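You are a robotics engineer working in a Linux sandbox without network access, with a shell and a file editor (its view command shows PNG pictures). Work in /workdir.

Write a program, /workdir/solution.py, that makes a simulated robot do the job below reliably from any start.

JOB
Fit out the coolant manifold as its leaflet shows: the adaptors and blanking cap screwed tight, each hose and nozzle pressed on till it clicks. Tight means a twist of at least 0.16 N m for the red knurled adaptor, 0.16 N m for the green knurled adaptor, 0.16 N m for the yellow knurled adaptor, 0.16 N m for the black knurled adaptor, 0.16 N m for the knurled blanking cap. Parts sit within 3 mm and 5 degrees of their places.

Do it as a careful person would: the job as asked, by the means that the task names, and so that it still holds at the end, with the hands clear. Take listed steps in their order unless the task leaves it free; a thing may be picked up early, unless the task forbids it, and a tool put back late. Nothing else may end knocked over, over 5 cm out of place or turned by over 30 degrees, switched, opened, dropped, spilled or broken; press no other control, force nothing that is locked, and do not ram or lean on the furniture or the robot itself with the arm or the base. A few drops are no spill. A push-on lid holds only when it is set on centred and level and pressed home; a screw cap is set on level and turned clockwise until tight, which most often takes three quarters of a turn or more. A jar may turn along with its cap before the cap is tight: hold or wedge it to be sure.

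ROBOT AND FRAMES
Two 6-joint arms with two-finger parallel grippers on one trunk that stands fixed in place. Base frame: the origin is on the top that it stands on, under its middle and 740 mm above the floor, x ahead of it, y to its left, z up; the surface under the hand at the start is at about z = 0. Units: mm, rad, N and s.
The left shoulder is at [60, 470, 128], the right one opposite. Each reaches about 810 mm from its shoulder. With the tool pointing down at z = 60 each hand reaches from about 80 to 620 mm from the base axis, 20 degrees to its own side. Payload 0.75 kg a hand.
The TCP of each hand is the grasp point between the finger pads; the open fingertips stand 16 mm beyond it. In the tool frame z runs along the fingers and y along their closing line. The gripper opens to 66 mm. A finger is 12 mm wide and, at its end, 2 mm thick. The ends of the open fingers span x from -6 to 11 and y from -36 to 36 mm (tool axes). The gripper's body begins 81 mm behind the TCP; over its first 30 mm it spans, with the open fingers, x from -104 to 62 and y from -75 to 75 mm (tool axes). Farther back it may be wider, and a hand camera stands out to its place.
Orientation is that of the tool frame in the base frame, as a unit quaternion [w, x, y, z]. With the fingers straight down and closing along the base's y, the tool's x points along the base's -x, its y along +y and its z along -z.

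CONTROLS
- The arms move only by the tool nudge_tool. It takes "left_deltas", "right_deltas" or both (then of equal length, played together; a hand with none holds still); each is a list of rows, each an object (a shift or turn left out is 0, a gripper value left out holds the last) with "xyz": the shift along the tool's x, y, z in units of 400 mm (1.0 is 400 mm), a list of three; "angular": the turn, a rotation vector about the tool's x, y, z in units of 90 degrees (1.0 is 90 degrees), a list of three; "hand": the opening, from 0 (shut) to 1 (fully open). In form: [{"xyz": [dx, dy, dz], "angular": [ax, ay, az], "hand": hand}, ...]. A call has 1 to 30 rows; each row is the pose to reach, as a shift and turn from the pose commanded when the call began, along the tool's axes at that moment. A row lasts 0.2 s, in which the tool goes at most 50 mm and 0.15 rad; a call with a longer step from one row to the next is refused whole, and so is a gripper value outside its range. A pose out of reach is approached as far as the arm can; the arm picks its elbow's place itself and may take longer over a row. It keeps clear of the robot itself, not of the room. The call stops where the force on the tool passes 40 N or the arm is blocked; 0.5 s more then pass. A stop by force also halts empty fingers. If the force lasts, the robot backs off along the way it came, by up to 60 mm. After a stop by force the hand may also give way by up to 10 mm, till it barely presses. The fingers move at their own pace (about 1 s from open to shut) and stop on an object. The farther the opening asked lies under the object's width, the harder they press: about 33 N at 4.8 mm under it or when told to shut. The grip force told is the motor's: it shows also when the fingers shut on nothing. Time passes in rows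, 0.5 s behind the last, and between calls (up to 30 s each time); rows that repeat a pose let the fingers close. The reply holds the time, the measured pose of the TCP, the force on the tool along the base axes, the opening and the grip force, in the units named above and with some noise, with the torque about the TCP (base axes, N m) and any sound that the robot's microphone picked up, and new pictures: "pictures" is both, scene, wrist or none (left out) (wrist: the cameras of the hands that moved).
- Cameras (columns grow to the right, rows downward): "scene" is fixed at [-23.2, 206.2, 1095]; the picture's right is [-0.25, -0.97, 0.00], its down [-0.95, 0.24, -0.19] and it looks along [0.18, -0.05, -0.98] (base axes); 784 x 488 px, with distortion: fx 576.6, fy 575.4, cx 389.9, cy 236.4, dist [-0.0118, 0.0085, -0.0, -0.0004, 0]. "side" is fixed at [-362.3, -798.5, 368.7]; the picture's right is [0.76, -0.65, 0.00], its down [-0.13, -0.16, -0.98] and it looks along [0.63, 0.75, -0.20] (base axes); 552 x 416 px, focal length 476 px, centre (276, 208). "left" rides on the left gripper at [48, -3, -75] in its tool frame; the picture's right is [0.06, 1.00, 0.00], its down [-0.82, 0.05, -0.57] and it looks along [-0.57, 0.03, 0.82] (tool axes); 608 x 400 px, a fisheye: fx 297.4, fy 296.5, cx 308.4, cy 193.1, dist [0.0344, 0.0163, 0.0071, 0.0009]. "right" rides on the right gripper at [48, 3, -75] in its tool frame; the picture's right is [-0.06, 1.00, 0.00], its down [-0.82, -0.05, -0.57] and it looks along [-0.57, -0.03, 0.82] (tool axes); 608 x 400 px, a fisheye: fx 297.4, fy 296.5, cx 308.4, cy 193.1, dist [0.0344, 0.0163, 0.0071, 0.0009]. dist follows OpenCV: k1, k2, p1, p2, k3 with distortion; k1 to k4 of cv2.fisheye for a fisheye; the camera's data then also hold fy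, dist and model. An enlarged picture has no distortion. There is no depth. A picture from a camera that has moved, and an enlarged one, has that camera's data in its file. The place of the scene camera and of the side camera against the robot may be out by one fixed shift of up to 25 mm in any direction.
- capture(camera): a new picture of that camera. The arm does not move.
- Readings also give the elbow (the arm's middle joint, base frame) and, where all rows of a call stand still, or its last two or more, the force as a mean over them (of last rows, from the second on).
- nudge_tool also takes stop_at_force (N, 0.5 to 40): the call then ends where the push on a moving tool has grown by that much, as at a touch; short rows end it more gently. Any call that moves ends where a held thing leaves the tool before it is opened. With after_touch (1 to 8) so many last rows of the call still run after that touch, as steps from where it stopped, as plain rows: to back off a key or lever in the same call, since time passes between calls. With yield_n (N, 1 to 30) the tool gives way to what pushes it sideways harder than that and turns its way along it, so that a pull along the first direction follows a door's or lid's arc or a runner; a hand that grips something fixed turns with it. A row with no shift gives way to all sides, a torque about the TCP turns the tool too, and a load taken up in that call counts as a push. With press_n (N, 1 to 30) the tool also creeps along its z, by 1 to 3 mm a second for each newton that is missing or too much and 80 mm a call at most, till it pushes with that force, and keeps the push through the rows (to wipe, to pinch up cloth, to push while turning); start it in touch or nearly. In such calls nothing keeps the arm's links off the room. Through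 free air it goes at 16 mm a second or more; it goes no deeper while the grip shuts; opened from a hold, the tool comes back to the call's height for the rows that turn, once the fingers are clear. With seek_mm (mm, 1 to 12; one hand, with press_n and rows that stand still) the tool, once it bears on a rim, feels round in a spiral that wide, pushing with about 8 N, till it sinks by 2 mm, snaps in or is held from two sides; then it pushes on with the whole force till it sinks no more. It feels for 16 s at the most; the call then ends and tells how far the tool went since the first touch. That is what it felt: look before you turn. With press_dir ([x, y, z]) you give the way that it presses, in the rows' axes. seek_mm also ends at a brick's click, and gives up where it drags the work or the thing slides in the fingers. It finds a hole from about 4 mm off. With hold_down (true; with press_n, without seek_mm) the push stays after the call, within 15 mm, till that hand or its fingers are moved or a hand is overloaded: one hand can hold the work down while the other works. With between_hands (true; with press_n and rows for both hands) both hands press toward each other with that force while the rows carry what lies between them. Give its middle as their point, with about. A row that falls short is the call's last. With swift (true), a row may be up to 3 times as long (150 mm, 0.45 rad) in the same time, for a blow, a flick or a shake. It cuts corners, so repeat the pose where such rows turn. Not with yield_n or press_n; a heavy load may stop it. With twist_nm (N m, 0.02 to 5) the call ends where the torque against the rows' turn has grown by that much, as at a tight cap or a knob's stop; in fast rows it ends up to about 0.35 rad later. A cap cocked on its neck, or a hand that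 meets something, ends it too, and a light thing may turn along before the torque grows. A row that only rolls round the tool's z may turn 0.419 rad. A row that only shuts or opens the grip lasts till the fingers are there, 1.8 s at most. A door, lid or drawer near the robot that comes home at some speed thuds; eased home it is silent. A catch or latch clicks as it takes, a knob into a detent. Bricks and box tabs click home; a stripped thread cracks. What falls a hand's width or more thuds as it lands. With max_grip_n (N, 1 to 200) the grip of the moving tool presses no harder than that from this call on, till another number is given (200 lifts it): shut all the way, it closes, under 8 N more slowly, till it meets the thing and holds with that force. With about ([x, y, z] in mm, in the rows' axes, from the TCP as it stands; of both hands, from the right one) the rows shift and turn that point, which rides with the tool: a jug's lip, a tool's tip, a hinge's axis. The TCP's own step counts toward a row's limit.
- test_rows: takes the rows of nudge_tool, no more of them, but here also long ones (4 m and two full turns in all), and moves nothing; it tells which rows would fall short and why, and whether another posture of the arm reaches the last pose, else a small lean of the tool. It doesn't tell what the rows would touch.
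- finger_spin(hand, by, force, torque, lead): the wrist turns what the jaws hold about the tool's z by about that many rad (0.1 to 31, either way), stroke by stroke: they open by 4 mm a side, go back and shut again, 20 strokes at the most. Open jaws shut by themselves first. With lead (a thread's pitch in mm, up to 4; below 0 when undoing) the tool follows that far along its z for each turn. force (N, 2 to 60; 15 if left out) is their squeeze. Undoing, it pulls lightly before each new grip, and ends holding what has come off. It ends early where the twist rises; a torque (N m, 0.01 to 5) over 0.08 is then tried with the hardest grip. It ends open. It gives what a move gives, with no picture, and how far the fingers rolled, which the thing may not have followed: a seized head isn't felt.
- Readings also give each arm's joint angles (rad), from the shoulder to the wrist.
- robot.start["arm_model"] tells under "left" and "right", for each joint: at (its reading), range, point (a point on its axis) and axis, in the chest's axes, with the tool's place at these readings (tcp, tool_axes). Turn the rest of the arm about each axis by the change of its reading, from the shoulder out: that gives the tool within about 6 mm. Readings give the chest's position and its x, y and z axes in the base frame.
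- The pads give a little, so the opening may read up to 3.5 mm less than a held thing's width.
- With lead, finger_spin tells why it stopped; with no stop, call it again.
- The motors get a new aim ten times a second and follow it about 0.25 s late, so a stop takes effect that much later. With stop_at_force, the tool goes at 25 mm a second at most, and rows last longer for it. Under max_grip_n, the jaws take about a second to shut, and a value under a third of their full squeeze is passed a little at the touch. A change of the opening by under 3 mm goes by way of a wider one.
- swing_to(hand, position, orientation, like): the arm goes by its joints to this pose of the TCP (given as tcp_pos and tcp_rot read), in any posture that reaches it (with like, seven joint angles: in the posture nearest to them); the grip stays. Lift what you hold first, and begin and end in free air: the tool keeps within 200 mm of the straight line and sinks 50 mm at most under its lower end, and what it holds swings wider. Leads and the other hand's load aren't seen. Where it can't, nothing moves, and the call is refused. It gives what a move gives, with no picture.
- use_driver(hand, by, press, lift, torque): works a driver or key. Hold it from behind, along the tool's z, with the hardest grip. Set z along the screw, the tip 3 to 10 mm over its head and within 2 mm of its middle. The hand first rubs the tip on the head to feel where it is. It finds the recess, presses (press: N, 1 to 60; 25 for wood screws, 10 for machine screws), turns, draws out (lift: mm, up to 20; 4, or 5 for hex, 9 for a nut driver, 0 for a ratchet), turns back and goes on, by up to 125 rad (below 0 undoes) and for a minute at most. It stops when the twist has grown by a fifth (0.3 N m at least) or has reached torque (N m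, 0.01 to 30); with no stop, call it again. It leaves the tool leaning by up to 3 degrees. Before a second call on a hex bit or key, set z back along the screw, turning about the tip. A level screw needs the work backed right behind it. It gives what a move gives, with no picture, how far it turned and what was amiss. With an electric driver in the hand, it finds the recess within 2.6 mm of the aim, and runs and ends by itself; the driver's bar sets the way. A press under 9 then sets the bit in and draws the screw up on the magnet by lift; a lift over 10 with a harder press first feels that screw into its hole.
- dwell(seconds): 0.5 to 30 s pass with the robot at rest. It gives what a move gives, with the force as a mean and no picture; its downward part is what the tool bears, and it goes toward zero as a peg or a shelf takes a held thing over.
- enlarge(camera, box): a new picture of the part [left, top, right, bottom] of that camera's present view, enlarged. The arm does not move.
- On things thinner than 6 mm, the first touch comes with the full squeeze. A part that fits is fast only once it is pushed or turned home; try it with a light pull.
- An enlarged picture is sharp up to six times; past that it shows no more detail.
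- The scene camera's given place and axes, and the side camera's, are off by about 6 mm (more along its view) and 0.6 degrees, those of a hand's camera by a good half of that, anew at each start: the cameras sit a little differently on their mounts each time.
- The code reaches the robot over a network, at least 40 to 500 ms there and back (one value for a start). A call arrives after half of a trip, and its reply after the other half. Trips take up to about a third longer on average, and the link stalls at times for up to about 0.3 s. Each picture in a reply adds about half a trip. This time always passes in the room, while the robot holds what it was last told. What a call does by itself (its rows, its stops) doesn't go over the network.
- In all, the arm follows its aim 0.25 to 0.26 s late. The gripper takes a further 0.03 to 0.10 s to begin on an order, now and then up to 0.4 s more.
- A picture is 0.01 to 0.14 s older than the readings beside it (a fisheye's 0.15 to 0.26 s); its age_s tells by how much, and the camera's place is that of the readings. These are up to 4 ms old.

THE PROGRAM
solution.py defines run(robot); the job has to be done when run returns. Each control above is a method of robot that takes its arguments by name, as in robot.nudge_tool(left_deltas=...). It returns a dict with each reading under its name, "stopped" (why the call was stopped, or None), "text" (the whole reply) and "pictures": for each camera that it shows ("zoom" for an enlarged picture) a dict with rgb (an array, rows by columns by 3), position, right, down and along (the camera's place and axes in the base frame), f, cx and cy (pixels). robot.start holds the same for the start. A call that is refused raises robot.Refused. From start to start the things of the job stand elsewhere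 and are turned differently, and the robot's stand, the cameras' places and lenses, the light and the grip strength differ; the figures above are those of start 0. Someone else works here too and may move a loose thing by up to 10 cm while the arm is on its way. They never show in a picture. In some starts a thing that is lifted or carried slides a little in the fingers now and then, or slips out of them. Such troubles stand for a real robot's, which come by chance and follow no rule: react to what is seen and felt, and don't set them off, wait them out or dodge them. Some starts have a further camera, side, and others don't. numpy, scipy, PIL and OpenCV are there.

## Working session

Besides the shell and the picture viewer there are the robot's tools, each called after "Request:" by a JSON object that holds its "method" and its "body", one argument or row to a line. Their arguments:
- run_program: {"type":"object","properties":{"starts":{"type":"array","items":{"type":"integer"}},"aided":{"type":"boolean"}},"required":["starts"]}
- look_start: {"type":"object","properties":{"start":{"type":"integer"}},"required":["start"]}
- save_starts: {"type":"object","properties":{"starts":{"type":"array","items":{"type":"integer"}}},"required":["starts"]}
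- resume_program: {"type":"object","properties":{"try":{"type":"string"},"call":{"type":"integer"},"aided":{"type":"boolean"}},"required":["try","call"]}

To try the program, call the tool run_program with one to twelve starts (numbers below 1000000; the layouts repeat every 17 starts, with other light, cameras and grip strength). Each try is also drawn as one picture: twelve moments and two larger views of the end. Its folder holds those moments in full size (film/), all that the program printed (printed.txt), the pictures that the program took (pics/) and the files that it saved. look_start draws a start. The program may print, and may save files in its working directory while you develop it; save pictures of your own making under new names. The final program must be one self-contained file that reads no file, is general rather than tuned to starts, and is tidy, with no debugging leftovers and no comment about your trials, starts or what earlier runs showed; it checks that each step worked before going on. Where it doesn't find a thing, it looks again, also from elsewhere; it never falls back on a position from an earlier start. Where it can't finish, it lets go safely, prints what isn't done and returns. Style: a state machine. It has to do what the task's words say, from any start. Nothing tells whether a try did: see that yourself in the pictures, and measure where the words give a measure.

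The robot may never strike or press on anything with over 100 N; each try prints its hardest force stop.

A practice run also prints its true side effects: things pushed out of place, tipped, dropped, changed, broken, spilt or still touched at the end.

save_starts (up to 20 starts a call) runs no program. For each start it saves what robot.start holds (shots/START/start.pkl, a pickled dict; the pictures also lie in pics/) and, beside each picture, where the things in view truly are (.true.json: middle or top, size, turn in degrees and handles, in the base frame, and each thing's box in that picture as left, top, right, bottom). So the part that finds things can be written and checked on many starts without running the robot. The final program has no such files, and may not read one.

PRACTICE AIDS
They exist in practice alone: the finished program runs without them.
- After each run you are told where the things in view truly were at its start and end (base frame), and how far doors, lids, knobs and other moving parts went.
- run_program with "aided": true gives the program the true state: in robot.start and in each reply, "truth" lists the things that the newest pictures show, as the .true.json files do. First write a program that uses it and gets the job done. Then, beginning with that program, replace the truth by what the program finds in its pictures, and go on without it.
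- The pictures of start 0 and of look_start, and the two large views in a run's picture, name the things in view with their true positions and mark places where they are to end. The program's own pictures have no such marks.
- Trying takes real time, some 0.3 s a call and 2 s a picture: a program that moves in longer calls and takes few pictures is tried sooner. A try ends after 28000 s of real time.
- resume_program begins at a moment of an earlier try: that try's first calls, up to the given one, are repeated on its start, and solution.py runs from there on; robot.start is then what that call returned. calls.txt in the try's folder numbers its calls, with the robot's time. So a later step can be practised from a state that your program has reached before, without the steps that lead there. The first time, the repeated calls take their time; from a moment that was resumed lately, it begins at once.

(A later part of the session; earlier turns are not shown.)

```bash
cd /workdir; cat src/30_model.py
```

```text
# ---------------------------------------------------------------- the model of the bench

class Estimate:
    """The unknown corrections to all frames, with their covariance."""

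    def __init__(self):
        self.x, self.cov = np.zeros(0), np.zeros((0, 0))

    def reserve(self, sigma):
        block = slice(len(self.x), len(self.x) + len(sigma))
        self.x, self.cov = np.pad(self.x, (0, len(sigma))), np.pad(self.cov, (0, len(sigma)))
        self.loosen(block, sigma)
        return block

    def loosen(self, block, sigma):
        self.cov[block, block] += np.diag(np.square(sigma))

    def fade(self, block, keep, sigma):
        """Keep only a share of what is known about a block; the rest returns to 0 +- sigma."""
        self.x[block] *= keep
        self.cov[block] *= keep
        self.cov[:, block] *= keep
        self.loosen(block, np.sqrt(1 - keep ** 2) * sigma)


def spread(shift, degrees):
    """Standard deviations of a pose: mm along, and degrees about, each axis."""
    return np.r_[np.broadcast_to(shift, 3), np.broadcast_to(degrees, 3) * DEG]


def twist_map(point):
    """Takes a twist about the base origin to the motion of a point and its rotation."""
    return np.block([[np.eye(3), -skew(point)], [np.zeros((3, 3)), np.eye(3)]])


class Frame:
    """A pose on top of a parent frame, corrected by six unknowns in the parent's axes."""

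    def __init__(self, estimate, base, sigma, parent=None):
        self.estimate, self.base, self.parent = estimate, base, parent
        self.block = estimate.reserve(sigma)

    def place(self, base, sigma, parent=None):
        self.base, self.parent = base, parent
        self.estimate.fade(self.block, 0, sigma)

    @property
    def local(self):
        return self.base.moved(self.estimate.x[self.block])

    @property
    def pose(self):
        return self.parent.pose @ self.local if self.parent else self.local

    def jacobian(self):
        """The frame's twist about the base origin for a change in each unknown."""
        if self.parent:
            jacobian, axes = self.parent.jacobian(), self.parent.pose.R
        else:
            jacobian, axes = np.zeros((6, len(self.estimate.x))), np.eye(3)
        jacobian[:, self.block] = twist_map(-self.pose.p) @ np.kron(np.eye(2), axes)
        return jacobian


class Thing(Frame):
    """A frame with a shape."""

    def __init__(self, estimate, shape, base, sigma, parent=None):
        super().__init__(estimate, base, sigma, parent)
        self.shape = shape

    @property
    def middle(self):
        return self.pose.apply(self.shape.middle)


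class Fixed:
    """A shape at a known place on a parent frame."""

    def __init__(self, shape, local, parent):
        self.shape, self.local, self.parent = shape, local, parent

    @property
    def pose(self):
        return self.parent.pose @ self.local

    def jacobian(self):
        return self.parent.jacobian()


class Part(Thing):
    """One of the parts; its status is 'lost', 'loose', 'held', 'seated' or 'fitted'."""

    def __init__(self, estimate, name, column, level):
        super().__init__(estimate, SHAPES[name], Pose(np.zeros(3)), np.zeros(6))
        self.name, self.column, self.level, self.status = name, column, level, "lost"
        self.tries, self.searches, self.presses, self.turned = 0, 0, 0, 0.0


# ---------------------------------------------------------------- pictures

def balanced_lab(rgb):
    """Lab pixels, scaled so that the bench is a middle grey."""
    image = cv2.GaussianBlur(rgb.astype(np.float32) / 255, (0, 0), 0.7)
    some, grey = image[::4, ::4].reshape(-1, 3), np.full(3, 0.5, np.float32)
    for limit in (0.2, 0.08):
        level = some / grey
        plain = (np.ptp(level, axis=1) < limit * level[:, 1]) & (abs(level[:, 1] - 1) < 0.45)
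        if plain.sum() > 100:
            grey = np.median(some[plain], axis=0)
    return cv2.cvtColor(np.clip(image * (0.5 / grey), 0, 1), cv2.COLOR_RGB2LAB)


def camera_pose(shot):
    u, _, v = np.linalg.svd(np.stack([shot["right"], shot["down"], shot["along"]], 1))
    return Pose(shot["position"], u @ v)


class Lens:
    """The projection of a pinhole, distorted or fisheye camera."""

    def __init__(self, shot):
        self.focal, self.centre = vec(shot["f"], shot.get("fy", shot["f"])), vec(shot["cx"], shot["cy"])
        k = shot.get("dist", np.zeros(5))
        if shot.get("model") == "fisheye":
            self.angles = t = np.linspace(0, 1.6, 800)
            self.radii = t * np.polyval([k[3], k[2], k[1], k[0], 1], t * t)
        else:
            self.angles = np.linspace(0, 1.1, 4000)
            t = np.tan(self.angles)
            self.radii = t * np.polyval([k[4], k[1], k[0], 1], t * t)

    def project(self, points):
        off = np.maximum(np.hypot(points[..., 0], points[..., 1]), 1e-9)
        radius = np.interp(np.arctan2(off, points[..., 2]), self.angles, self.radii, right=99)
        return self.centre + self.focal * points[..., :2] * (radius / off)[..., None]

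    def rays(self, pixels):
        flat = (pixels - self.centre) / self.focal
        slant = np.interp(np.linalg.norm(flat, axis=-1), self.radii, self.angles)[..., None]
        return np.concatenate([unit(flat) * np.sin(slant), np.cos(slant)], -1)


def sample(image, pixels):
    flat = np.ascontiguousarray(pixels, np.float32).reshape(len(pixels), -1, 2)
    values = cv2.remap(image, flat, None, cv2.INTER_LINEAR, borderMode=cv2.BORDER_REPLICATE)
    return values.reshape(pixels.shape[:-1] + image.shape[2:])


def top_view(shots):
    """Scene pictures redrawn as one picture from the same place, looking straight down."""
    eye, scale = vec(*shots[0]["position"]), 1.4
    view = {"position": eye, "right": -Y, "down": -X, "along": -Z, "f": scale * eye[2],
            "cx": scale * (490 - eye[1]), "cy": scale * (680 - eye[0])}
    rows, columns = np.mgrid[:int(700 * scale), :int(1040 * scale)].astype(np.float32)
    bench = np.stack([680 - rows / scale, 490 - columns / scale, 0 * rows], -1)
    total, weights = 0, 0
    for shot in shots:
        lens, pose = Lens(shot), camera_pose(shot)
        pixels = np.vstack([lens.project(pose.local(strip)).astype(np.float32) for strip in np.array_split(bench, 20)])
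        margin = np.minimum(pixels, np.float32(shot["rgb"].shape[1::-1]) - 1 - pixels).min(-1)
        weight = (ramp(margin, 0, 20) * float(shot["f"]) ** 4)[..., None]
        total, weights = total + weight * sample(shot["rgb"], pixels), weights + weight
    return dict(view, rgb=total / np.maximum(weights, 1e-6), blank=weights[..., 0] == 0)


class Picture:
    """A picture with the camera's estimated pose and what stood in its way."""

    def __init__(self, shot, camera, arm=None):
        self.lab, self.lens, self.camera, self.arm = balanced_lab(shot["rgb"]), Lens(shot), camera, arm
        shown = np.pad(~shot.get("blank", np.zeros(self.lab.shape[:2], bool))[1:-1, 1:-1], 1)
        self.shown = cv2.erode(shown.astype(np.uint8), np.ones((9, 9)))
        self.pose, self.robot_spheres = camera.pose, []
        if arm:
            self.reading, self.opening = arm.joints.reading, arm.opening
        self.spheres, self.blocks = [], []

    def project(self, points):
        return self.lens.project(self.pose.local(points))

    def put_in_view(self, things):
        self.spheres = self.robot_spheres + [
            (thing, thing.pose.apply(thing.shape.spheres[0]), thing.shape.spheres[1])
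            for thing in things if isinstance(thing.shape, Lathe)]
        self.blocks = [(thing, thing.pose) for thing in things if isinstance(thing.shape, Block)]

    def sees(self, points, owner=None):
        """Which points are in the picture with nothing but their owner before them."""
        column, row = np.clip(self.project(points), 0, np.array(self.shown.shape[::-1]) - 1).astype(int).T
        free = self.shown[row, column] > 0
        if not free.any() or (owner and owner.shape is OpenFingers):
            return free
        eye = self.pose.p
        reach = np.linalg.norm(points - eye, axis=1)
        rays = (points - eye) / reach[:, None]
        others = [s for s in self.spheres if s[0] is not owner]
        if others:
            centres, radii = np.vstack([s[1] for s in others]) - eye, np.concatenate([s[2] for s in others])
            along = rays @ centres.T
            hit = ((centres ** 2).sum(1) - along ** 2 < (radii + 1) ** 2) & (along > 0)
            free &= ~(hit & (along < reach[:, None] + 0.3 * radii)).any(1)
        for thing, pose in self.blocks:
            if thing is not owner:
                free &= ~thing.shape.hides(pose.local(eye), pose.local(points))
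        if self.arm:
            mount, steps = self.camera.local, np.arange(20, 115, 4.0)
            path = mount.p + (rays @ self.pose.R @ mount.R.T)[:, None] * steps[:, None]
            free &= ~(inside_fingers(path, self.opening) & (steps < reach[:, None])).any(1)
        return free


class Sighting:
    """The outline of one shape as one picture should show it."""

    def __init__(self, picture, shape, pose, owner=None):
        self.picture, self.shape, self.middle = picture, shape, pose.apply(shape.middle)
        edges = transform_edges(shape.edges(pose.local(picture.pose.p)), pose)
        self.whole = len(edges)
        edges = edges[picture.sees(edges[:, :3], owner)] if len(edges) else edges
        self.points, self.normals, self.probes = edges[:, :3], edges[:, 3:6], edges[:, 6:]
        self.pixels = picture.project(self.points)
        step = 10 * (picture.project(self.points + 0.1 * self.normals) - self.pixels)
        self.across = unit(step)
        self.scale = np.median(np.linalg.norm(step, axis=1)) if len(edges) else 0.0
        self.grain = max(1.0, self.scale / 2)
        if len(edges):  # colours are fainter in the shade
            light = np.median(sample(picture.lab, self.pixels[:, None])[..., 0])
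            self.probes[:, 1:3] *= np.clip(62 / (light + 16), 1, 1.8)

    def __bool__(self):
        return bool(len(self.points) >= 6 and self.scale > 0.45)

    def contrast(self, pixels, half_width, some=slice(None)):
        """The colour step across the outline, were its points at these pixels; about 1 at a true edge."""
        across, probes = half_width * self.across[some, None], self.probes[some, None]
        step = sample(self.picture.lab, pixels - across) - sample(self.picture.lab, pixels + across)
        value = (step * probes[..., :3]).sum(-1)
        return np.where(probes[..., 3] > 0, abs(value), value)

    def scores(self, shifts, half_width):
        """How well the outline fits when shifted by each of these pixel offsets."""
        some = slice(None, None, len(self.points) // 40 + 1)
        contrast = self.contrast(self.pixels[some, None] + shifts, max(half_width, 1.5 * self.grain), some)
        return np.clip(contrast, -0.3, 1).mean(0)

    def find_edges(self, reach):
        """For each point, the pixel offset to the best edge near it, and how far to trust that."""
        reach = reach * self.grain
        offsets = np.linspace(-2.5, 2.5, 41) * reach
        value = self.contrast(self.pixels[:, None] + self.across[:, None] * offsets[:, None], self.grain)
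        peak = np.pad((value[:, 1:-1] >= value[:, 2:]) & (value[:, 1:-1] > value[:, :-2]), ((0, 0), (1, 1)))
        value = np.minimum(value, 1.5) * peak
        best = (value * np.exp(-0.2 * (offsets / reach) ** 2)).argmax(1)
        strength = ramp(value[np.arange(len(best)), best], 0.15, 0.5)
        return offsets[best], strength / (1 + (offsets[best] / reach) ** 4)

    def equations(self, offsets, trust, noise):
        """Normal equations for the shape's twist against the camera, with blur and model error taken out."""
        noise, lever = noise * self.grain, np.cross(self.points - self.middle, self.normals)
        rows = np.hstack([self.normals, lever, self.normals, lever, np.ones((len(lever), 1))])
        weight = trust * min(1, self.shape.spacing * self.scale / 3) * (self.scale / noise) ** 2
        h, b = rows.T * weight @ rows, rows.T * weight @ (offsets / self.scale)
        slack = 0.1 + 0.25 * noise / self.scale
        h[6:, 6:] += np.diag(np.r_[[slack] * 3, [slack / self.shape.size] * 3, 2 * slack] ** -2)
        share = np.linalg.solve(h[6:, 6:], h[6:, :6]).T
        about = twist_map(self.middle)
        return about.T @ (h[:6, :6] - share @ h[6:, :6]) @ about, about.T @ (b[:6] - share @ b[6:])

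    def support(self):
        """The share of the visible outline that the picture confirms."""
        return self.find_edges(1.2)[1].mean()


def absorb(estimate, picture, things):
    """Correct the estimate so that the things' outlines fit the picture."""
    prior, prior_cov = estimate.x.copy(), estimate.cov.copy()

    def sightings():
        picture.pose, own = picture.camera.pose, picture.camera.jacobian()
        picture.put_in_view(things)
        found = [(thing, Sighting(picture, thing.shape, thing.pose, thing)) for thing in things if thing.shape.colour]
        return [(thing, seen, thing.jacobian() - own) for thing, seen in found if seen]

    def solve(measured):
        h, b = np.zeros_like(prior_cov), np.zeros_like(prior)
        for motion, (h_twist, b_twist) in measured:
            h += motion.T @ h_twist @ motion
            b += motion.T @ b_twist
        gain = np.linalg.inv(np.eye(len(b)) + prior_cov @ h)
        estimate.x += gain @ (prior_cov @ b - (estimate.x - prior))
        estimate.cov = gain @ prior_cov
        estimate.cov = (estimate.cov + estimate.cov.T) / 2

    for _ in range(3):
        small = [entry for entry in sightings() if entry[1].shape.size < 60]
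        doubts = [pixel_doubt(seen, motion @ estimate.cov @ motion.T) for _, seen, motion in small]
        if max(doubts, default=0) < 2:
            break
        solve([(motion, seen.equations(seen.across @ shift, np.ones(len(seen.points)), 5.0))
               for (_, seen, motion), shift in zip(small, search(picture, small, doubts)) if shift is not None])
    for reach in (3, 2, 1.5, 1, 1):
        solve([(motion, seen.equations(*seen.find_edges(reach), 0.6 * reach)) for _, seen, motion in sightings()])
    picture.pose = picture.camera.pose
    picture.put_in_view(things)


def pixel_doubt(seen, cov):
    sight = unit(seen.middle - seen.picture.pose.p)
    sideways = (np.eye(3) - np.outer(sight, sight)) @ twist_map(seen.middle)[:3]
    return seen.scale * np.sqrt(max(np.linalg.eigvalsh(sideways @ cov @ sideways.T)[-1], 0))


def search(picture, entries, doubts):
    """Where each outline is in the picture, as a pixel shift; things on the bench shift together."""
    on_bench = [not (picture.arm and thing.parent is picture.arm.tool) for thing, _, _ in entries]
    bench_doubts = [doubt for doubt, flag in zip(doubts, on_bench) if flag]
    common = np.zeros(2)
    if bench_doubts and min(bench_doubts) > 5:
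        steps = np.arange(-27, 28) * 3.0
        shifts, votes = grid(steps, steps), 0
        for (_, seen, _), flag in zip(entries, on_bench):
            if flag:
                scores = seen.scores(shifts, 2.5).reshape(len(steps), -1).astype(np.float32)
                best_near = cv2.GaussianBlur(cv2.dilate(scores, np.ones((7, 7))), (0, 0), 1.5)
                votes = votes + np.sqrt(len(seen.points)) * best_near.ravel() ** 2
        common = shifts[np.argmax(votes * np.exp(-0.02 * (shifts ** 2).sum(1) / np.median(bench_doubts) ** 2))]
        doubts = [min(doubt, 6) if flag else doubt for doubt, flag in zip(doubts, on_bench)]
    found = []
    for (_, seen, _), doubt, flag in zip(entries, doubts, on_bench):
        steps = np.linspace(-1, 1, 25) * min(3 * doubt + 3, 42)
        shifts = grid(steps, steps)
        scores = seen.scores(shifts + flag * common, steps[1] - steps[0])
        best = np.argmax(scores * np.exp(-0.3 * (shifts ** 2).sum(1) / steps[0] ** 2))
        found.append(shifts[best] + flag * common if scores[best] > 0.5 else None)
    return found
```

```bash
cd /workdir; cat src/40_arm.py
```

```text
# ---------------------------------------------------------------- the arms

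UPPER_ARM, FOREARM, HAND_LENGTH, ELBOW_BEND = 305.9, 300.0, 200.0, 0.196
JOINT_LOW = vec(-3.05, -1.81, 0.42, -3.05, 0.3, -3.05)
JOINT_HIGH = vec(3.05, 1.22, 3.1, 3.05, 2.19, 3.05)
SAG = vec(0, -20, -6, 0, 0, 0) / 1000  # a joint's aim less its reading, were there no friction
PLAY = vec(2, 12, 4, 2, 2, 2) / 1000  # how far friction lets a joint trail its aim
STALL = 0.014  # the shoulder trails by this much more only if the hand is held up
SHOULDER, FINE_JOINTS = 1, vec(0, 1, 0, 1, 1, 0)
FULL_OPENING = 66.0
CONTACT = vec(1.5, 0, 10)  # where the pads bear on a part, in the tool frame

# A finger's cross-sections along the tool's z: its extent in x, and in y beyond half the opening.
FINGER_Z = vec(-81, -50, -15, 0, 16)
FINGER_X = vec(-32, -27, -12, -7, -1.5), vec(34, 30, 16, 12, 7.6)
FINGER_Y = vec(8, 5.6, 2.5, 1.2, 0), vec(38, 32, 16, 9, 2)


def finger_section(z):
    return [np.interp(z, FINGER_Z, side) for side in FINGER_X + FINGER_Y]


def inside_fingers(points, opening):
    x, y, z = points[..., 0], abs(points[..., 1]) - opening / 2, points[..., 2]
    back, front, inner, outer = finger_section(z)
    return (z < 18.5) & (x > back - 2) & (x < front + 2) & (y > inner - 1.5) & (y < outer + 2)


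@functools.lru_cache(64)
def hand_spheres(opening):
    """The fingers as bare points and the gripper's body and cameras as spheres, in the tool frame."""
    rows = []
    for z in (16, 11, 6, 0, -7, -15, -23, -32, -41, -50, -65):
        back, front, inner, outer = finger_section(z)
        rows += [(x, side * (opening / 2 + y), z, 0) for side in (-1, 1) for y in (inner, outer)
                 for x in np.linspace(back, front, 3 if z > -20 else 5)]
    rows += [(x, y, -94, 14) for x in (-20, 0, 20) for y in np.linspace(-62, 62, 7)]
    rows += [(50, y, z, 15) for y in (-12, 12) for z in (-79, -100)]
    rows += [(x, y, z, 17) for x in (-88, -65, -42) for y in (-12, 12) for z in (-110, -135)]
    rows += [(0, 0, z, 42) for z in (-125, -160, -200)]
    rows = np.array(rows, float)
    return rows[:, :3], rows[:, 3]


class Joints:
    """An arm's kinematics; as a frame, the tool's pose from the joint readings and their unknown offsets."""

    def __init__(self, estimate, shoulder):
        self.estimate, self.shoulder, self.reading = estimate, shoulder, None
        self.block = estimate.reserve(vec(1.5, 1.5, 1.5, 2.5, 2.5, 2.5) * DEG)

    @property
    def offsets(self):
        return self.estimate.x[self.block]

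    @property
    def pose(self):
        return self.forward(self.reading + self.offsets)

    def chain(self, q):
        """The six joint axes, a point on each, and the tool's pose."""
        waist = turn(Z * q[0])
        elbow = self.shoulder + waist @ turn(Y * (q[1] + ELBOW_BEND))[:, 2] * UPPER_ARM
        forearm = waist @ turn(Y * (q[1] + q[2]))
        wrist = elbow + forearm[:, 2] * FOREARM
        hand = forearm @ turn(Z * q[3]) @ turn(Y * q[4])
        axes = np.array([Z, waist[:, 1], waist[:, 1], forearm[:, 2], hand[:, 1], hand[:, 2]])
        points = np.array([self.shoulder, self.shoulder, elbow, wrist, wrist, wrist])
        return axes, points, Pose(wrist + hand[:, 2] * HAND_LENGTH, hand @ turn(Z * q[5]))

    def forward(self, q):
        return self.chain(q)[2]

    def inverse(self, pose):
        """Joint angles for a pose; out of reach, those of the stretched arm."""
        w = pose.p - pose.axis * HAND_LENGTH - self.shoulder
        waist = np.arctan2(w[1], w[0])
        elbow = np.arccos(np.clip((w @ w - UPPER_ARM ** 2 - FOREARM ** 2) / (2 * UPPER_ARM * FOREARM), -1, 1))
        lift = (np.arctan2(np.hypot(w[0], w[1]), w[2])
                - np.arctan2(FOREARM * np.sin(elbow), UPPER_ARM + FOREARM * np.cos(elbow)))
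        m = (turn(Z * waist) @ turn(Y * (lift + elbow))).T @ pose.R
        return vec(waist, lift - ELBOW_BEND, elbow + ELBOW_BEND, np.arctan2(m[1, 2], m[0, 2]),
                   np.arccos(np.clip(m[2, 2], -1, 1)), np.arctan2(m[2, 1], -m[2, 0]))

    def jacobian(self):
        axes, points, _ = self.chain(self.reading + self.offsets)
        jacobian = np.zeros((6, len(self.estimate.x)))
        jacobian[:, self.block] = np.vstack([np.cross(points, axes).T, axes.T])
        return jacobian

    def link_spheres(self, q):
        _, points, _ = self.chain(q)
        steps = np.linspace(0, 1, 7)[:, None]
        centres = np.vstack([points[k] + steps * (points[k + 1] - points[k]) for k in (1, 2)])
        return centres[3:], np.repeat([55.0, 40.0], len(steps))[3:]

    def between(self, start, end, shift, swing):
        """Evenly spaced angles after start and up to end, the tool moving by no more than these steps."""
        poses = [self.forward(q) for q in np.linspace(start, end, 9)]
        pace = max(max(np.linalg.norm(b.p - a.p) / shift, np.linalg.norm(rotvec(a.R.T @ b.R)) / swing)
                   for a, b in zip(poses, poses[1:]))
        return list(np.linspace(start, end, int(max(8 * pace, abs(end - start).max() / swing)) + 2)[1:])


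class Trouble(Exception):
    """A step did not go as planned."""


class Link:
    """The robot's controls, with an ear for parts that click home or pop off again."""

    def __init__(self, robot):
        self.robot, self.start, self.clicks, self.pops = robot, robot.start, 0, 0

    def call(self, control, **arguments):
        try:
            reply = getattr(self.robot, control)(**arguments)
        except self.robot.Refused as refusal:
            raise Trouble(str(refusal)) from refusal
        for line in reply["text"].splitlines():
            if line.startswith("heard"):
                self.clicks += line.count("snap")
                self.pops += line.count("pop")
        return reply


class Arm:
    """One arm: what it reads, what it was last told, and the frames that ride on it."""
    FLEX = spread(0.7, 0.15)

    def __init__(self, link, estimate, name):
        self.link, self.estimate, self.name = link, estimate, name
        self.side = 1 if name == "left" else -1
        self.joints = Joints(estimate, vec(60, 470 * self.side, 128.2))
        self.read(link.start)
        self.tool = Frame(estimate, Pose(np.zeros(3)), self.FLEX, self.joints)
        mount = self.joints.pose.inverse() @ camera_pose(link.start["pictures"][name])
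        self.mount = Pose(vec(48, -3 * self.side, -75), mount.R)
        self.camera = Frame(estimate, self.mount, spread(4, 0.35), self.tool)
        self.fingers = Thing(estimate, OpenFingers, Pose(np.zeros(3)), spread(0.3, 0.1), self.tool)
        self.last_seen = self.aim = self.joints.reading
        self.trail = np.zeros(6)

    def read(self, reply):
        """The joint angles, refined so that they give the finer position reading."""
        reading = np.delete(reply[self.name + "_joint angles"], 2) * vec(-self.side, 1, 1, -self.side, 1, -self.side)
        axes, points, pose = self.joints.chain(reading)
        motion = np.cross(axes, pose.p - points).T
        self.joints.reading = reading + np.linalg.pinv(motion) @ (reply[self.name + "_tcp_pos"] - pose.p)
        self.opening = reply[self.name + "_opening"]

    def picture(self, shot):
        self.joints.reading = self.joints.inverse(camera_pose(shot) @ self.mount.inverse())
        return Picture(shot, self.camera, self)

    def recall(self, picture):
        """Take up the posture of a picture; the farther from the last, the less is known of the flex."""
        self.joints.reading = picture.reading
        change = np.linalg.norm(picture.reading - self.last_seen)
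        self.estimate.fade(self.tool.block, 0.95 * np.exp(-change / 0.4), self.FLEX)
        self.last_seen = picture.reading

    def spheres(self):
        centres, radii = self.joints.link_spheres(self.joints.reading + self.joints.offsets)
        hand, hand_radii = hand_spheres(self.opening)
        return self, np.vstack([centres, self.tool.pose.apply(hand)]), np.r_[radii, hand_radii + 12]

    def solve(self, tool, margin=0.0):
        """The readings at which the tool truly has this pose, or None if the arm can't take it."""
        reading = self.joints.inverse(tool @ self.tool.local.inverse()) - self.joints.offsets
        return reading if (reading > JOINT_LOW + margin).all() and (reading < JOINT_HIGH - margin).all() else None

    def reach(self, tool):
        reading = self.solve(tool)
        if reading is None:
            raise Trouble("a pose is out of reach")
        return reading

    def raised(self, reading, rise):
        """A posture with the hand higher, and drawn in if the arm is too short for that."""
        pose = self.joints.forward(reading).shifted(Z * rise)
        wrist = pose.p - pose.axis * HAND_LENGTH - self.joints.shoulder
        room = np.sqrt(max(595 ** 2 - wrist[2] ** 2, 1)) / np.linalg.norm(wrist[:2])
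        pose = pose.shifted(wrist * (X + Y) * min(room - 1, 0))
        higher = reading + wrap(self.joints.inverse(pose) - reading)
        return np.clip(higher, JOINT_LOW, JOINT_HIGH) if rise else reading

    def fine_step(self, reading, point, shift):
        """The change of angles that shifts a point of the tool with the waist and the elbow left at rest."""
        axes, points, pose = self.joints.chain(reading + self.joints.offsets)
        motion = np.cross(axes, pose.apply(point) - points).T * FINE_JOINTS
        change = np.linalg.solve(motion.T @ motion + 25 ** 2 * np.eye(6), motion.T @ shift)
        change[5] = -(change @ axes) @ axes[5]
        return change

    def above(self, tool, height):
        """The pose over this one from which fine steps lead down to it."""
        reading = self.reach(tool)
        reading = reading + self.fine_step(reading, CONTACT, Z * height)
        return self.joints.forward(reading + self.joints.offsets) @ self.tool.local

    def nudge(self, rows, **options):
        reply = self.link.call("nudge_tool", **{self.name + "_deltas": rows}, **options)
        self.read(reply)
        if reply["stopped"] or options:
            self.aim, self.trail = self.joints.reading, np.clip(-SAG, -PLAY, PLAY)
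        if reply["stopped"] and not options:
            raise Trouble(reply["stopped"])
        return reply

    def send(self, aims):
        for first in range(0, len(aims), 24):
            base, some = self.joints.forward(self.aim).inverse(), aims[first:first + 24]
            self.aim = some[-1]
            self.nudge([{"xyz": (step.p / 400).tolist(), "angular": (rotvec(step.R) / (np.pi / 2)).tolist()}
                        for step in (base @ self.joints.forward(aim) for aim in some)])

    def follow(self, readings):
        """Move through these readings, taking up a joint's play wherever it turns round."""
        last, aims = self.joints.reading, []
        self.aim = last + SAG + self.trail
        for reading in readings:
            self.trail = self.trail + (np.sign(reading - last) * PLAY - self.trail) * ramp(abs(reading - last), 0, 0.005)
            aims.append(reading + SAG + self.trail)
            last = reading
        self.send(aims)
        self.trail = np.clip(aims[-1] - SAG - self.joints.reading, -PLAY, PLAY)

    def ease(self, change):
        """Change the joints' aims by a little; returns how far the joints went."""
        before = self.joints.reading
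        self.send([self.aim + change])
        self.trail = np.clip(self.trail + change - (self.joints.reading - before), -PLAY, PLAY)
        return self.joints.reading - before

    def travel(self, postures):
        readings = [self.joints.reading]
        for posture in postures:
            readings += self.joints.between(readings[-1], posture, 32, 0.1) + [posture]
        self.follow(readings[1:])

    def settle(self, tool, tolerance, point=CONTACT):
        """Bring a point of the tool over its place: roughly with the whole arm, then finely with the wrist."""
        for attempt in range(7):
            now = self.tool.pose
            error = tool.apply(point) - now.apply(point)
            sideways = np.linalg.norm(error[:2])
            if attempt < 3 and (sideways > 4 or abs(error[2]) > 5 or angle(now.axis, tool.axis) > 2 * DEG):
                self.glide(tool)
            elif sideways > tolerance:
                self.ease(np.clip(self.fine_step(self.joints.reading, point, error * (X + Y)), -0.04, 0.04))

    def glide(self, tool):
        """Go to a pose near by, slowly and in a straight line."""
        start = self.tool.pose
        twist = np.r_[tool.p - start.p, rotvec(tool.R @ start.R.T)]
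        count = int(max(np.linalg.norm(twist[:3]) / 7, np.linalg.norm(twist[3:]) / 0.04)) + 1
        readings = [self.solve(start.moved(twist * k / count)) for k in range(1, count)]
        readings = [self.joints.reading] + [q for q in readings if q is not None] + [self.reach(tool)]
        self.follow([q for a, b in zip(readings, readings[1:]) for q in self.joints.between(a, b, 20, 0.08)])

    def lift(self, rise):
        """Go straight up, as far as the arm can."""
        start, reading = self.tool.pose, self.joints.reading
        readings = [self.solve(start.shifted(Z * z)) for z in np.r_[2, 5, 10:rise:10, rise]]
        readings = list(itertools.takewhile(lambda q: q is not None and abs(q - reading).max() < 1.5, readings))
        if readings:
            self.follow(readings + readings[-1:])

    def lower(self, tool, point=CONTACT, unsteered=0.0):
        """Creep down to a pose until the hand is there or is held up; returns the height that is left."""
        goal, lag, under_way = tool.apply(point), 0.0, False
        error = goal - self.tool.pose.apply(point)
        while error[2] < -1 and lag < STALL + 3 * PLAY[SHOULDER] * (not under_way):
            shift = 0.7 * error * (X + Y) * (-error[2] > unsteered) + Z * np.clip(error[2] / 4, -5, -2.2)
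            change = np.clip(self.fine_step(self.joints.reading, point, shift), -0.04, 0.04)
            lag += change[SHOULDER]
            change[SHOULDER] += 0.7 * (PLAY - self.trail)[SHOULDER] * (not under_way)
            went = self.ease(change)[SHOULDER]
            last, error = error, goal - self.tool.pose.apply(point)
            lever = np.linalg.norm((goal - self.joints.shoulder)[:2])
            if under_way:
                lag = max(lag - (error[2] - last[2]) / lever, 0)
            elif went > 0.003:
                lag, under_way = 0.0, True
        if error[2] < -1:
            self.relax()
        return -error[2]

    def relax(self):
        """Take off a downward push, by less than would turn it into a pull."""
        self.ease(-STALL * np.eye(6)[SHOULDER])

    def grip(self, opening):
        self.nudge([{"hand": opening / FULL_OPENING}] * 2)

    def roll(self, by, **options):
        """Turn the hand about its own axis, clockwise as seen from behind."""
        steps = np.linspace(0, by, int(abs(by) / 0.35) + 2)[1:]
        self.aim = self.aim + vec(0, 0, 0, 0, 0, by)
        return self.nudge([{"angular": [0, 0, step / (np.pi / 2)]} for step in steps], **options)
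```

```bash
cd /workdir; cat src/50_bench.py
```

```text
# ---------------------------------------------------------------- finding things

WORK_AREA = vec(30, -400), vec(600, 440)
ON_BENCH = spread((200, 200, 0), (0, 0, 10))


def template_peaks(picture, feature, height, template, count=1, near_y=None):
    """Where a template, turned a little either way, best fits a feature image of the top view."""
    xs, ys = np.arange(40, 660, 2.0), np.arange(-540, 480, 2.0)
    plan = sample(feature, picture.project(grid(xs, ys, [height]).reshape(len(xs), len(ys), 3)))
    local = grid(np.arange(-150, 151, 2), np.arange(-250, 251, 2), [0])
    yaws, scores = np.arange(-20, 21, 2) * DEG, []
    for yaw in yaws:
        inside, around = (mask.reshape(151, -1).astype(np.float32) for mask in template(local @ turn(Z * yaw)))
        scores.append(cv2.filter2D(plan, -1, inside / inside.sum() - around / around.sum(),
                                   borderType=cv2.BORDER_CONSTANT))
    scores, poses = np.array(scores), []
    if near_y is not None:
        scores[:, :, abs(ys - near_y) > 200] = 0
    for _ in range(count):
        k, i, j = np.unravel_index(scores.argmax(), scores.shape)
        if scores[k, i, j] > 0.25:
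            poses.append(Pose(vec(xs[i], ys[j], 0), turn(Z * yaws[k])))
        scores[:, :, abs(ys - ys[j]) < 110] = 0
    return poses


def block_template(block):
    def template(points):
        distance = block.distance(points + block.middle)
        return distance < 0, (distance > 2) & (distance < 12)
    return template


def ports_template(points):
    nearest = np.clip(np.round(points[:, 1] / PORT_PITCH), -2, 2) * PORT_PITCH
    distance = np.hypot(points[:, 0], points[:, 1] - nearest)
    return distance < 8, (distance > 12) & (distance < 18)


def leaflet_template(points):
    x, y = points[:, 0], abs(points[:, 1])
    return (x > 0) & (x < 24) & (y < 210), (x > -20) & (x < 24) & (y < 235) & ((x < 0) | (y > 215))


def roundness(light, seen):
    """How strongly a plan view has edges in all directions round each place."""
    gx, gy = cv2.Sobel(light, -1, 1, 0) / 8, cv2.Sobel(light, -1, 0, 1) / 8
    keep = cv2.erode(seen.astype(np.uint8), np.ones((3, 3))) / np.maximum(np.hypot(gx, gy), 8)
    xx, xy, yy = (cv2.GaussianBlur(a * b * keep ** 2, (0, 0), 3.2) for a, b in ((gx, gx), (gx, gy), (gy, gy)))
    return np.sqrt(np.maximum((xx + yy) / 2 - np.hypot((xx - yy) / 2, xy), 0))


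def sightings(part, pose, pictures):
    return [seen for seen in (Sighting(picture, part.shape, pose, part) for picture in pictures) if seen]


def scan(part, pose, pictures, shifts):
    """The best of these shifts over the bench for a pose, with its score."""
    total, weights = np.zeros(len(shifts)), 0.3
    for seen in sightings(part, pose, pictures):
        pixels = seen.picture.project(seen.middle + shifts) - seen.picture.project(seen.middle)
        weight = min(seen.scale, 1.5) * len(seen.points) / seen.whole
        total, weights = total + weight * seen.scores(pixels, 1.5 * seen.scale), weights + weight
    return total.max() / weights, pose.shifted(shifts[total.argmax()])


def best_views(spot, pictures):
    probe = spot + grid([-8, 8], [-8, 8], [0, 10])
    worth = [picture.sees(probe).mean() * min(picture.lens.focal[0] / np.linalg.norm(spot - picture.pose.p), 1.4)
             for picture in pictures]
    return [pictures[k] for k in np.argsort(worth)[::-1][:7] if worth[k] > 0.15]


class Match:
    """A pose for a part, refined against several pictures, and how well they bear it out."""

    def __init__(self, part, pose, pictures, sigma):
        shape, correction = part.shape, np.zeros(6)
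        centred = Pose(pose.apply(shape.middle), pose.R)
        for reach in (3, 2, 2, 1.5, 1.2):
            h, b = np.diag(sigma ** -2), -correction / sigma ** 2
            for seen in sightings(part, pose, pictures):
                about = twist_map(-seen.middle)
                h_twist, b_twist = seen.equations(*seen.find_edges(reach), 0.6 * reach)
                h, b = h + about.T @ h_twist @ about, b + about.T @ b_twist
            correction += np.linalg.solve(h, b)
            pose = centred.moved(correction) @ Pose(-shape.middle)
        self.part, self.shape, self.pose = part, shape, pose
        seen = sightings(part, pose, pictures)
        weights = np.array([min(s.scale, 1.5) * len(s.points) for s in seen])
        self.views = sum(len(s.points) / s.whole for s in seen)
        self.support = weights @ [s.support() for s in seen] / weights.sum() if seen else 0.0
        rarity = np.interp(angle(pose.axis, Z) / DEG, [5, 10, 125, 150], [0, 0.05, 0.05, 0.15])
        self.evidence = (self.support - 0.4 - rarity) * np.mean([s.whole for s in seen]) ** 0.3 if seen else -1.0

    def overlaps(self, other):
        core = self.pose.apply(self.shape.spheres[0])
        return other.shape.distance(other.pose.local(core)).min() < 1


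class Bench:
    """Everything on the bench, as the pictures have shown it."""

    def __init__(self, link):
        self.estimate = Estimate()
        self.arms = [Arm(link, self.estimate, name) for name in ("left", "right")]
        self.scene_camera, self.manifold = None, None
        self.ports, self.boards, self.pegs, self.labels, self.fixtures = [], [], [], [], []
        self.fixtures += self.fixed_on(Frame(self.estimate, Pose(np.zeros(3)), np.zeros(6)), ON_ROBOT_STAND)
        self.parts = {name: Part(self.estimate, name, column, level)
                      for column, (_, stack) in enumerate(LEAFLET) for level, name in enumerate(stack)}

    @staticmethod
    def fixed_on(parent, entries):
        return [Fixed(shape, Pose(place), parent) for shape, place in entries]

    def parts_that_are(self, *statuses):
        return [part for part in self.parts.values() if part.status in statuses]

    def carrier(self, part):
        """The port or the part that a part goes onto."""
        return self.parts[LEAFLET[part.column][1][part.level - 1]] if part.level else self.ports[part.column]

    def top(self, part):
        """The height of a part's top, with whatever is fitted on it."""
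        stack = [part] + [other for other in self.parts_that_are("fitted") if other.parent is part]
        return max(each.pose.apply(each.shape.skin)[:, 2].max() for each in stack)

    def solids(self):
        return self.fixtures + self.boards + self.pegs + self.parts_that_are("loose", "seated", "fitted")

    def things(self):
        return self.solids() + self.labels + self.parts_that_are("held")

    def scene_picture(self, shots):
        view = top_view(shots)
        if self.scene_camera is None:
            self.scene_camera = Frame(self.estimate, camera_pose(view), spread(18, 0.6))
        picture = Picture(view, self.scene_camera)
        picture.robot_spheres = [arm.spheres() for arm in self.arms]
        return picture

    def absorb(self, picture):
        """Fit the model to a picture, old or new."""
        for thing in self.boards + self.parts_that_are("loose"):
            self.estimate.loosen(thing.block, spread((0.15, 0.15, 0), 0))
        things, arm = self.things(), picture.arm
        if arm:
            reading = arm.joints.reading
            arm.recall(picture)
            self.estimate.loosen(arm.joints.block, np.full(6, 0.02 * DEG))
            things += [arm.fingers] * (picture.opening > FULL_OPENING - 1)
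        absorb(self.estimate, picture, things)
        if arm:
            arm.joints.reading = reading

    def refit(self, pictures):
        """Go over pictures again, now that their poses are roughly known."""
        self.estimate.cov *= 4
        for picture in pictures:
            self.absorb(picture)

    def find_fixtures(self, picture):
        """The manifold, the boards and the leaflet, from the top view; False if there is no manifold."""
        lab = picture.lab
        found = template_peaks(picture, BRASS.likeness(lab), 44, ports_template)
        if not found:
            return False
        self.manifold = Thing(self.estimate, MANIFOLD, found[0], ON_BENCH)
        for k, (colour, _) in enumerate(LEAFLET):
            y = (2 - k) * PORT_PITCH
            self.ports.append(Thing(self.estimate, PORT, Pose(vec(0, y, MANIFOLD.height)),
                                    spread((0.1, 0.3, 0), 0), self.manifold))
            if colour:
                self.labels.append(Fixed(Label(colour), Pose(vec(-20.5, y, 17)), self.manifold))
        self.fixtures += [self.manifold] + self.ports + self.fixed_on(self.manifold, ON_MANIFOLD)
        for pose in template_peaks(picture, BEIGE.likeness(lab), 12, block_template(BOARD), count=2):
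            self.boards.append(Thing(self.estimate, BOARD, pose, ON_BENCH))
            self.pegs += self.fixed_on(self.boards[-1], ON_BOARD)
        for pose in template_peaks(picture, BROWN.likeness(lab), 12, block_template(WHEEL_BOARD)):
            board = Thing(self.estimate, WHEEL_BOARD, pose, ON_BENCH)
            self.fixtures += [board] + self.fixed_on(board, ON_WHEEL_BOARD)
        for pose in template_peaks(picture, PAPER.likeness(lab), 2, leaflet_template, near_y=found[0].p[1]):
            sheet = pose @ Pose(np.zeros(3), turn(Y * 26 * DEG)) @ Pose(vec(40, 0, 0))
            self.fixtures.append(Fixed(Block(40, 215, 300), found[0].inverse() @ sheet, self.manifold))
        return True

    def floor(self, point):
        """The height of what a part at this point would stand on."""
        on_board = any(board.shape.distance(board.pose.local(vec(*point[:2], 6))) < 0 for board in self.boards)
        return BOARD.height if on_board else 0.0

    def spots(self, colour, pictures):
        """Free places where the pictures show this colour or, for grey, anything round; the clearest first."""
        xs, ys = (np.arange(low, high, 3.0) for low, high in zip(*WORK_AREA))
        points = grid(xs, ys, [12]).reshape(len(xs), len(ys), 3)
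        total, weights = 0, 0.2
        for picture in pictures:
            seen = np.array([picture.sees(row) for row in points])
            lab = sample(picture.lab, picture.project(points))
            shown = (2 * roundness(lab[..., 0], seen) if colour is GREY
                     else cv2.GaussianBlur(colour.likeness(lab), (0, 0), 1.5))
            nearness = picture.lens.focal[0] / np.linalg.norm(points - picture.pose.p, axis=-1)
            weight = seen * np.minimum(nearness, 1.2) ** 2
            total, weights = total + weight * shown, weights + weight
        presence = total / weights
        for thing in self.fixtures + self.parts_that_are("loose", "seated", "fitted"):
            presence *= thing.shape.distance(thing.pose.local(points)) > 3
        spots = []
        while presence.max() > 0.2 and len(spots) < 12:
            spots.append(points[np.unravel_index(presence.argmax(), presence.shape)])
            presence[np.linalg.norm(points - spots[-1], axis=-1) < 24] = 0
        return spots

    def resting(self, shape, spot, axis):
        """The pose in which a shape with this axis lies with its middle over a spot."""
        foot = spot - axis * shape.height / 2
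        return Pose(vec(*foot[:2], self.floor(spot) + shape.depth(axis)), align(Z, axis))

    def match(self, part, spot, pictures, toppled):
        """The best pose of a part near a spot: upright, or else leaning, lying or upside down."""
        shape, steps = part.shape, np.arange(-14, 15, 2.0)
        if not toppled:
            poses = [Pose(vec(*spot[:2], z)) for z in {self.floor(spot + 14 * heading(a)) for a in range(6)}]
            poses = [scan(part, pose, pictures, grid(steps, steps, [0]))[1] for pose in poses]
            return max((Match(part, pose, pictures, spread((6, 6, 1), 1)) for pose in poses),
                       key=lambda match: match.evidence)
        slants = [(25, 8), (90, 24 if shape.height > 55 else 12)]
        slants += [(108, 12)] * ("nozzle" in part.name) + [(179, 1)] * (shape.height < 40)
        tried = []
        for slant, count in slants:
            for yaw in np.arange(count) * 2 * np.pi / count:
                axis = heading(yaw) * np.sin(slant * DEG) + Z * np.cos(slant * DEG)
                shifts = grid(steps * max(1.0, shape.height / 45), steps, [0]) @ turn(Z * yaw).T
                tried.append(scan(part, self.resting(shape, spot, axis), pictures[:4], shifts))
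        tried.sort(key=lambda entry: -entry[0])
        return max((Match(part, pose, pictures, spread((6, 6, 4), 12)) for _, pose in tried[:5]),
                   key=lambda match: match.evidence)

    def find_parts(self, pictures, colours=(RED, GREEN, ORANGE, YELLOW, BLUE, BLACK, GREY)):
        """Look for the lost parts, also where they last were, in pictures whose poses are known."""
        for colour in colours:
            lost = [part for part in self.parts_that_are("lost") if part.shape.colour is colour]
            if not lost:
                continue
            for picture in pictures:
                picture.put_in_view(self.things())
            spots = self.spots(colour, pictures)
            options = {part: [Match(part, part.pose, best_views(part.middle, pictures), spread(3, 2))]
                       for part in lost}
            for toppled in (False, True):
                for spot in spots:
                    views = best_views(spot, pictures)
                    for part in lost:
                        options[part].append(self.match(part, spot, views, toppled))
                chosen = self.assign(options)
                sure = [match for match in chosen if match.support > 0.82]
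                spots = [spot for spot in spots
                         if all(match.shape.distance(match.pose.local(spot)) > 10 for match in sure)]
                spots = spots[:3 * (len(lost) - len(sure))]
            for match in chosen:
                self.set_down(match.part, match.pose, 200)
                match.part.match = match

    def assign(self, options):
        """The set of matches, one to a part at most and none in another's place, with the most evidence."""
        shortlists, taken = [], self.fixtures + self.parts_that_are("loose", "seated", "fitted")
        for matches in options.values():
            fair = [match for match in matches if match.support > 0.5 and match.views > 0.6
                    and not any(match.overlaps(other) for other in taken)]
            shortlists.append(sorted(fair, key=lambda match: -match.evidence)[:6] + [None])
        sets = [[match for match in choice if match] for choice in itertools.product(*shortlists)]
        sets.sort(key=lambda chosen: -sum(match.evidence for match in chosen))
        return next(chosen for chosen in sets
                    if not any(a.overlaps(b) for a, b in itertools.combinations(chosen, 2)))

    def set_down(self, part, pose, doubt):
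        """Enter a part as loose on the bench; one that is nearly upright stands flat."""
        part.status = "loose"
        floors = [z for z in (0, BOARD.height) if abs(pose.p[2] - z) < 3]
        if angle(pose.axis, Z) < 7 * DEG and floors:
            foot = pose.apply(part.shape.middle)
            part.place(Pose(vec(*foot[:2], floors[0])), spread((doubt, doubt, 0.2), (0.2, 0.2, 0)))
        else:
            part.place(pose, spread((doubt, doubt, 3), 6))
```

```bash
cd /workdir; cat src/60_plan.py
```

```text
# ---------------------------------------------------------------- planning

SPINS = [Pose(np.zeros(3), turn(Z * k * 15 * DEG)) for k in range(24)]
DETOUR_COST = 3.0


def overlap(part):
    """How far a part sinks over its carrier's top when it is just set on."""
    return 9.0 if part.level else 5.8


def holds(part):
    """The ways a part can sit between the fingers, as its pose in the tool frame, each with a cost."""
    heights = [10, 7 + HOSE_LINK, 7 + 2 * HOSE_LINK][:int(part.shape.height / 26)] if part.level == 1 else [10, 12.5]
    leans = np.arange(-75, 76, 15) if angle(part.pose.axis, Z) < 135 * DEG else (-135, -120, 120, 135)
    return [(Pose(CONTACT, turn(Y * (180 + lean) * DEG)) @ Pose(-Z * height), 0.25 * k)
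            for k, height in enumerate(heights) for lean in leans]


def loose_opening(part):
    return 2 * part.shape.radius + 12


class Move:
    """A tool pose that is reached from straight above, with the part's pose in the tool and on the bench."""

    def __init__(self, arm, local, target, opening, rise):
        self.arm, self.local, self.target, self.opening, self.rise = arm, local, target, opening, rise
        self.tool, self.cost, self.onto_carrier = target @ local.inverse(), np.inf, False


def cheapest(moves):
    return min((move for move in moves if move and move.cost < np.inf), key=lambda move: move.cost, default=None)


class Planner:
    """Chooses grips, places and routes that keep clear of everything on the bench as it now stands."""
    HORIZON = 25.0

    def __init__(self, bench):
        self.bench, self.solids = bench, [(thing, thing.pose) for thing in bench.solids()]
        skins = [pose.apply(thing.shape.skin) for thing, pose in self.solids]
        self.low, self.high = (np.array([extreme(skin, 0) for skin in skins]) for extreme in (np.min, np.max))

    def gaps(self, centres, radii, ignore=()):
        """Each sphere's distance from the nearest solid, up to the horizon."""
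        gaps, pad = np.full(len(centres), self.HORIZON), (radii + self.HORIZON)[:, None]
        low, high = centres - pad, centres + pad
        for k in np.flatnonzero((self.low < high.max(0)).all(1) & (self.high > low.min(0)).all(1)):
            thing, pose = self.solids[k]
            near = ((low < self.high[k]) & (high > self.low[k])).all(1)
            if thing not in ignore and near.any():
                gaps[near] = np.minimum(gaps[near], thing.shape.distance(pose.local(centres[near])) - radii[near])
        return gaps

    def rate(self, move, ignore=(), extra=0.0):
        """Give a move its cost: tight room, a leaning tool and a stretched arm all count against it."""
        arm, tool = move.arm, move.tool
        centres, radii = hand_spheres(move.opening)
        centres, slant = tool.apply(centres), angle(tool.axis, -Z)
        headroom = (centres[:, 2] - radii).min()
        if slant > 80 * DEG or headroom < 1:
            return move
        readings = [arm.solve(tool.shifted(Z * z), 0.12) for z in (0, move.rise)]
        if any(reading is None for reading in readings) or abs(readings[0] - readings[1]).max() > 1:
            return move
        lifts = np.arange(0, move.rise, 9)
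        links, link_radii = arm.joints.link_spheres(readings[0] + arm.joints.offsets)
        clearance = self.gaps(np.vstack([centres + Z * z for z in lifts] + [links]),
                              np.r_[np.tile(radii, len(lifts)), link_radii], ignore).min()
        if clearance > 1:
            move.cost = (extra + 7 / min(clearance, 14) + 0.6 / min(headroom, 4) + 1.5 * (slant / (45 * DEG)) ** 1.5
                         + 0.5 * ramp(readings[1][2], 0.9, 0.5) + 0.03 * abs(readings[0][5]))
        return move

    def pick(self, arm, part, local, extra):
        pose = axis_frame(part.pose.p, part.pose.axis)
        top = self.bench.top(part)
        moves = [Move(arm, local, pose @ spin, 2 * part.shape.radius + room, 0) for spin in SPINS for room in (20, 10)]
        for move in moves:
            move.rise = max(50, top + 34 - move.tool.p[2])
        return cheapest(self.rate(move, extra=extra) for move in moves)

    def regrip(self, part):
        """The best grip on a part that sits on its carrier, with the shut fingers clear of the rest of the stack."""
        centres, radii = hand_spheres(2 * part.shape.r[0] - 3)
        moves = [self.pick(arm, part, local, extra) for arm in self.bench.arms for local, extra in holds(part)]
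        return cheapest(move for move in moves if move and self.gaps(move.tool.apply(centres), radii, [part]).min() > 2)

    def seat_pose(self, part):
        carrier = self.bench.carrier(part)
        return carrier.pose @ Pose(Z * (carrier.shape.height - overlap(part)))

    def fit(self, arm, part, local):
        seat = self.seat_pose(part)
        move = cheapest(self.rate(Move(arm, local, seat @ spin, loose_opening(part), 48), [part]) for spin in SPINS)
        if move:
            move.onto_carrier = True
        return move

    def fitter(self, part):
        """The arm nearest to a part's port."""
        port = self.bench.ports[part.column].pose.p
        return min(self.bench.arms, key=lambda arm: np.linalg.norm(arm.joints.shoulder - port))

    @functools.lru_cache(8)
    def free_spots(self, arm, part):
        """Open places on the bench for a part, the best for this arm and the part's fitter first."""
        spots = grid(np.arange(110, 500, 15), np.arange(-300, 330, 15), [8])
        room = self.gaps(spots, np.full(len(spots), 45.0), [part]) + 45
        from_manifold = MANIFOLD.distance(self.bench.manifold.pose.local(spots))
        cost = 60 / np.maximum(room, 1) + 9 * (room < 28) + 9 * (from_manifold < 60)
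        cost += np.linalg.norm(spots - part.pose.p, axis=1) / 600
        for user, weight in ((arm, 1), (self.fitter(part), 3)):
            cost += weight * ramp(np.linalg.norm((spots - user.joints.shoulder)[:, :2], axis=1), 540, 620)
        chosen = []
        while len(chosen) < 4 and cost.min() < 9:
            chosen.append((spots[cost.argmin()] * (X + Y), 0.5 * cost.min()))
            cost[np.linalg.norm(spots - spots[cost.argmin()], axis=1) < 40] = 9
        return chosen

    def set_down(self, arm, part, local):
        """Onto the bench: upright, so nearly upright that it rights itself, or else on its side."""
        slants = [(0, 0), (90, 8)] + [(12, 0.5), (24, 1.5)] * (part.level != 1)
        axes = [(turn(Y * sign * slant * DEG), extra) for slant, extra in slants for sign in {1, -1 if slant else 1}]
        return cheapest(
            self.rate(Move(arm, local, Pose(spot + Z * part.shape.depth(R[:, 2]), spin.R @ R), loose_opening(part), 48),
                      [part], extra + spot_cost)
            for spot, spot_cost in self.free_spots(arm, part) for R, extra in axes for spin in SPINS[::2])

    def plan(self, part, aside=False):
        """The best grip for taking a part to its place or, by a detour or to put it aside, to the bench."""
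        picks = [self.pick(arm, part, local, extra) for arm in self.bench.arms for local, extra in holds(part)]
        picks = sorted((move for move in picks if move), key=lambda move: move.cost)
        best, best_cost = (None, None), np.inf
        for onward, detour in ((self.fit, 0), (self.set_down, DETOUR_COST))[aside:]:
            for pick in picks[:None if onward == self.fit else 8]:
                if pick.cost + detour < best_cost:
                    move = onward(pick.arm, part, pick.local)
                    if move and pick.cost + move.cost + detour < best_cost:
                        best, best_cost = (pick, move), pick.cost + move.cost + detour
        return best

    def in_the_way(self, part):
        """The loose parts that the hand would strike as it screws this part on."""
        centres, radii = hand_spheres(loose_opening(part))
        tool = self.seat_pose(part) @ tool_down(Z * 15, 0)
        sweep = np.vstack([(tool @ spin).apply(centres) for spin in SPINS])
        return [other for other in self.bench.parts_that_are("loose") if other is not part and
                (other.shape.distance(other.pose.local(sweep)) - np.tile(radii, len(SPINS))).min() < 6]

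    def clearance(self, arm, reading, load):
        tool = arm.joints.forward(reading + arm.joints.offsets)
        centres, radii = hand_spheres(round(arm.opening))
        spheres = [(tool.apply(centres), radii), arm.joints.link_spheres(reading + arm.joints.offsets)]
        if load:
            spheres.append(((tool @ load.local).apply(load.shape.skin), np.zeros(len(load.shape.skin))))
        centres, radii = np.vstack([s[0] for s in spheres]), np.concatenate([s[1] for s in spheres])
        return min(self.gaps(centres, radii).min(), (centres[:, 2] - radii).min()), tool.p

    def route(self, arm, goal, load=None):
        """Postures that lead to the goal, as low as they can pass over things; None if there are none."""
        start = arm.joints.reading
        ends = [self.clearance(arm, reading, load) for reading in (start, goal)]

        def clear(a, b):
            for reading in arm.joints.between(a, b, 14, 0.1):
                clearance, p = self.clearance(arm, reading, load)
                if clearance < min([22] + [c - 3 + 0.2 * np.linalg.norm(p - end) for c, end in ends]):
                    return False
            return True

        rises = (0, 30, 65, 110, 170, 240)
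        ups = [q for q in (arm.raised(start, rise) for rise in rises) if clear(start, q)]
        downs = [q for q in (arm.raised(goal, rise) for rise in rises) if clear(q, goal)]
        for i, j in sorted(itertools.product(range(len(ups)), range(len(downs))), key=sum):
            if clear(ups[i], downs[j]):
                return [q for q in (ups[i], downs[j]) if q is not start and q is not goal] + [goal]
        return None
```

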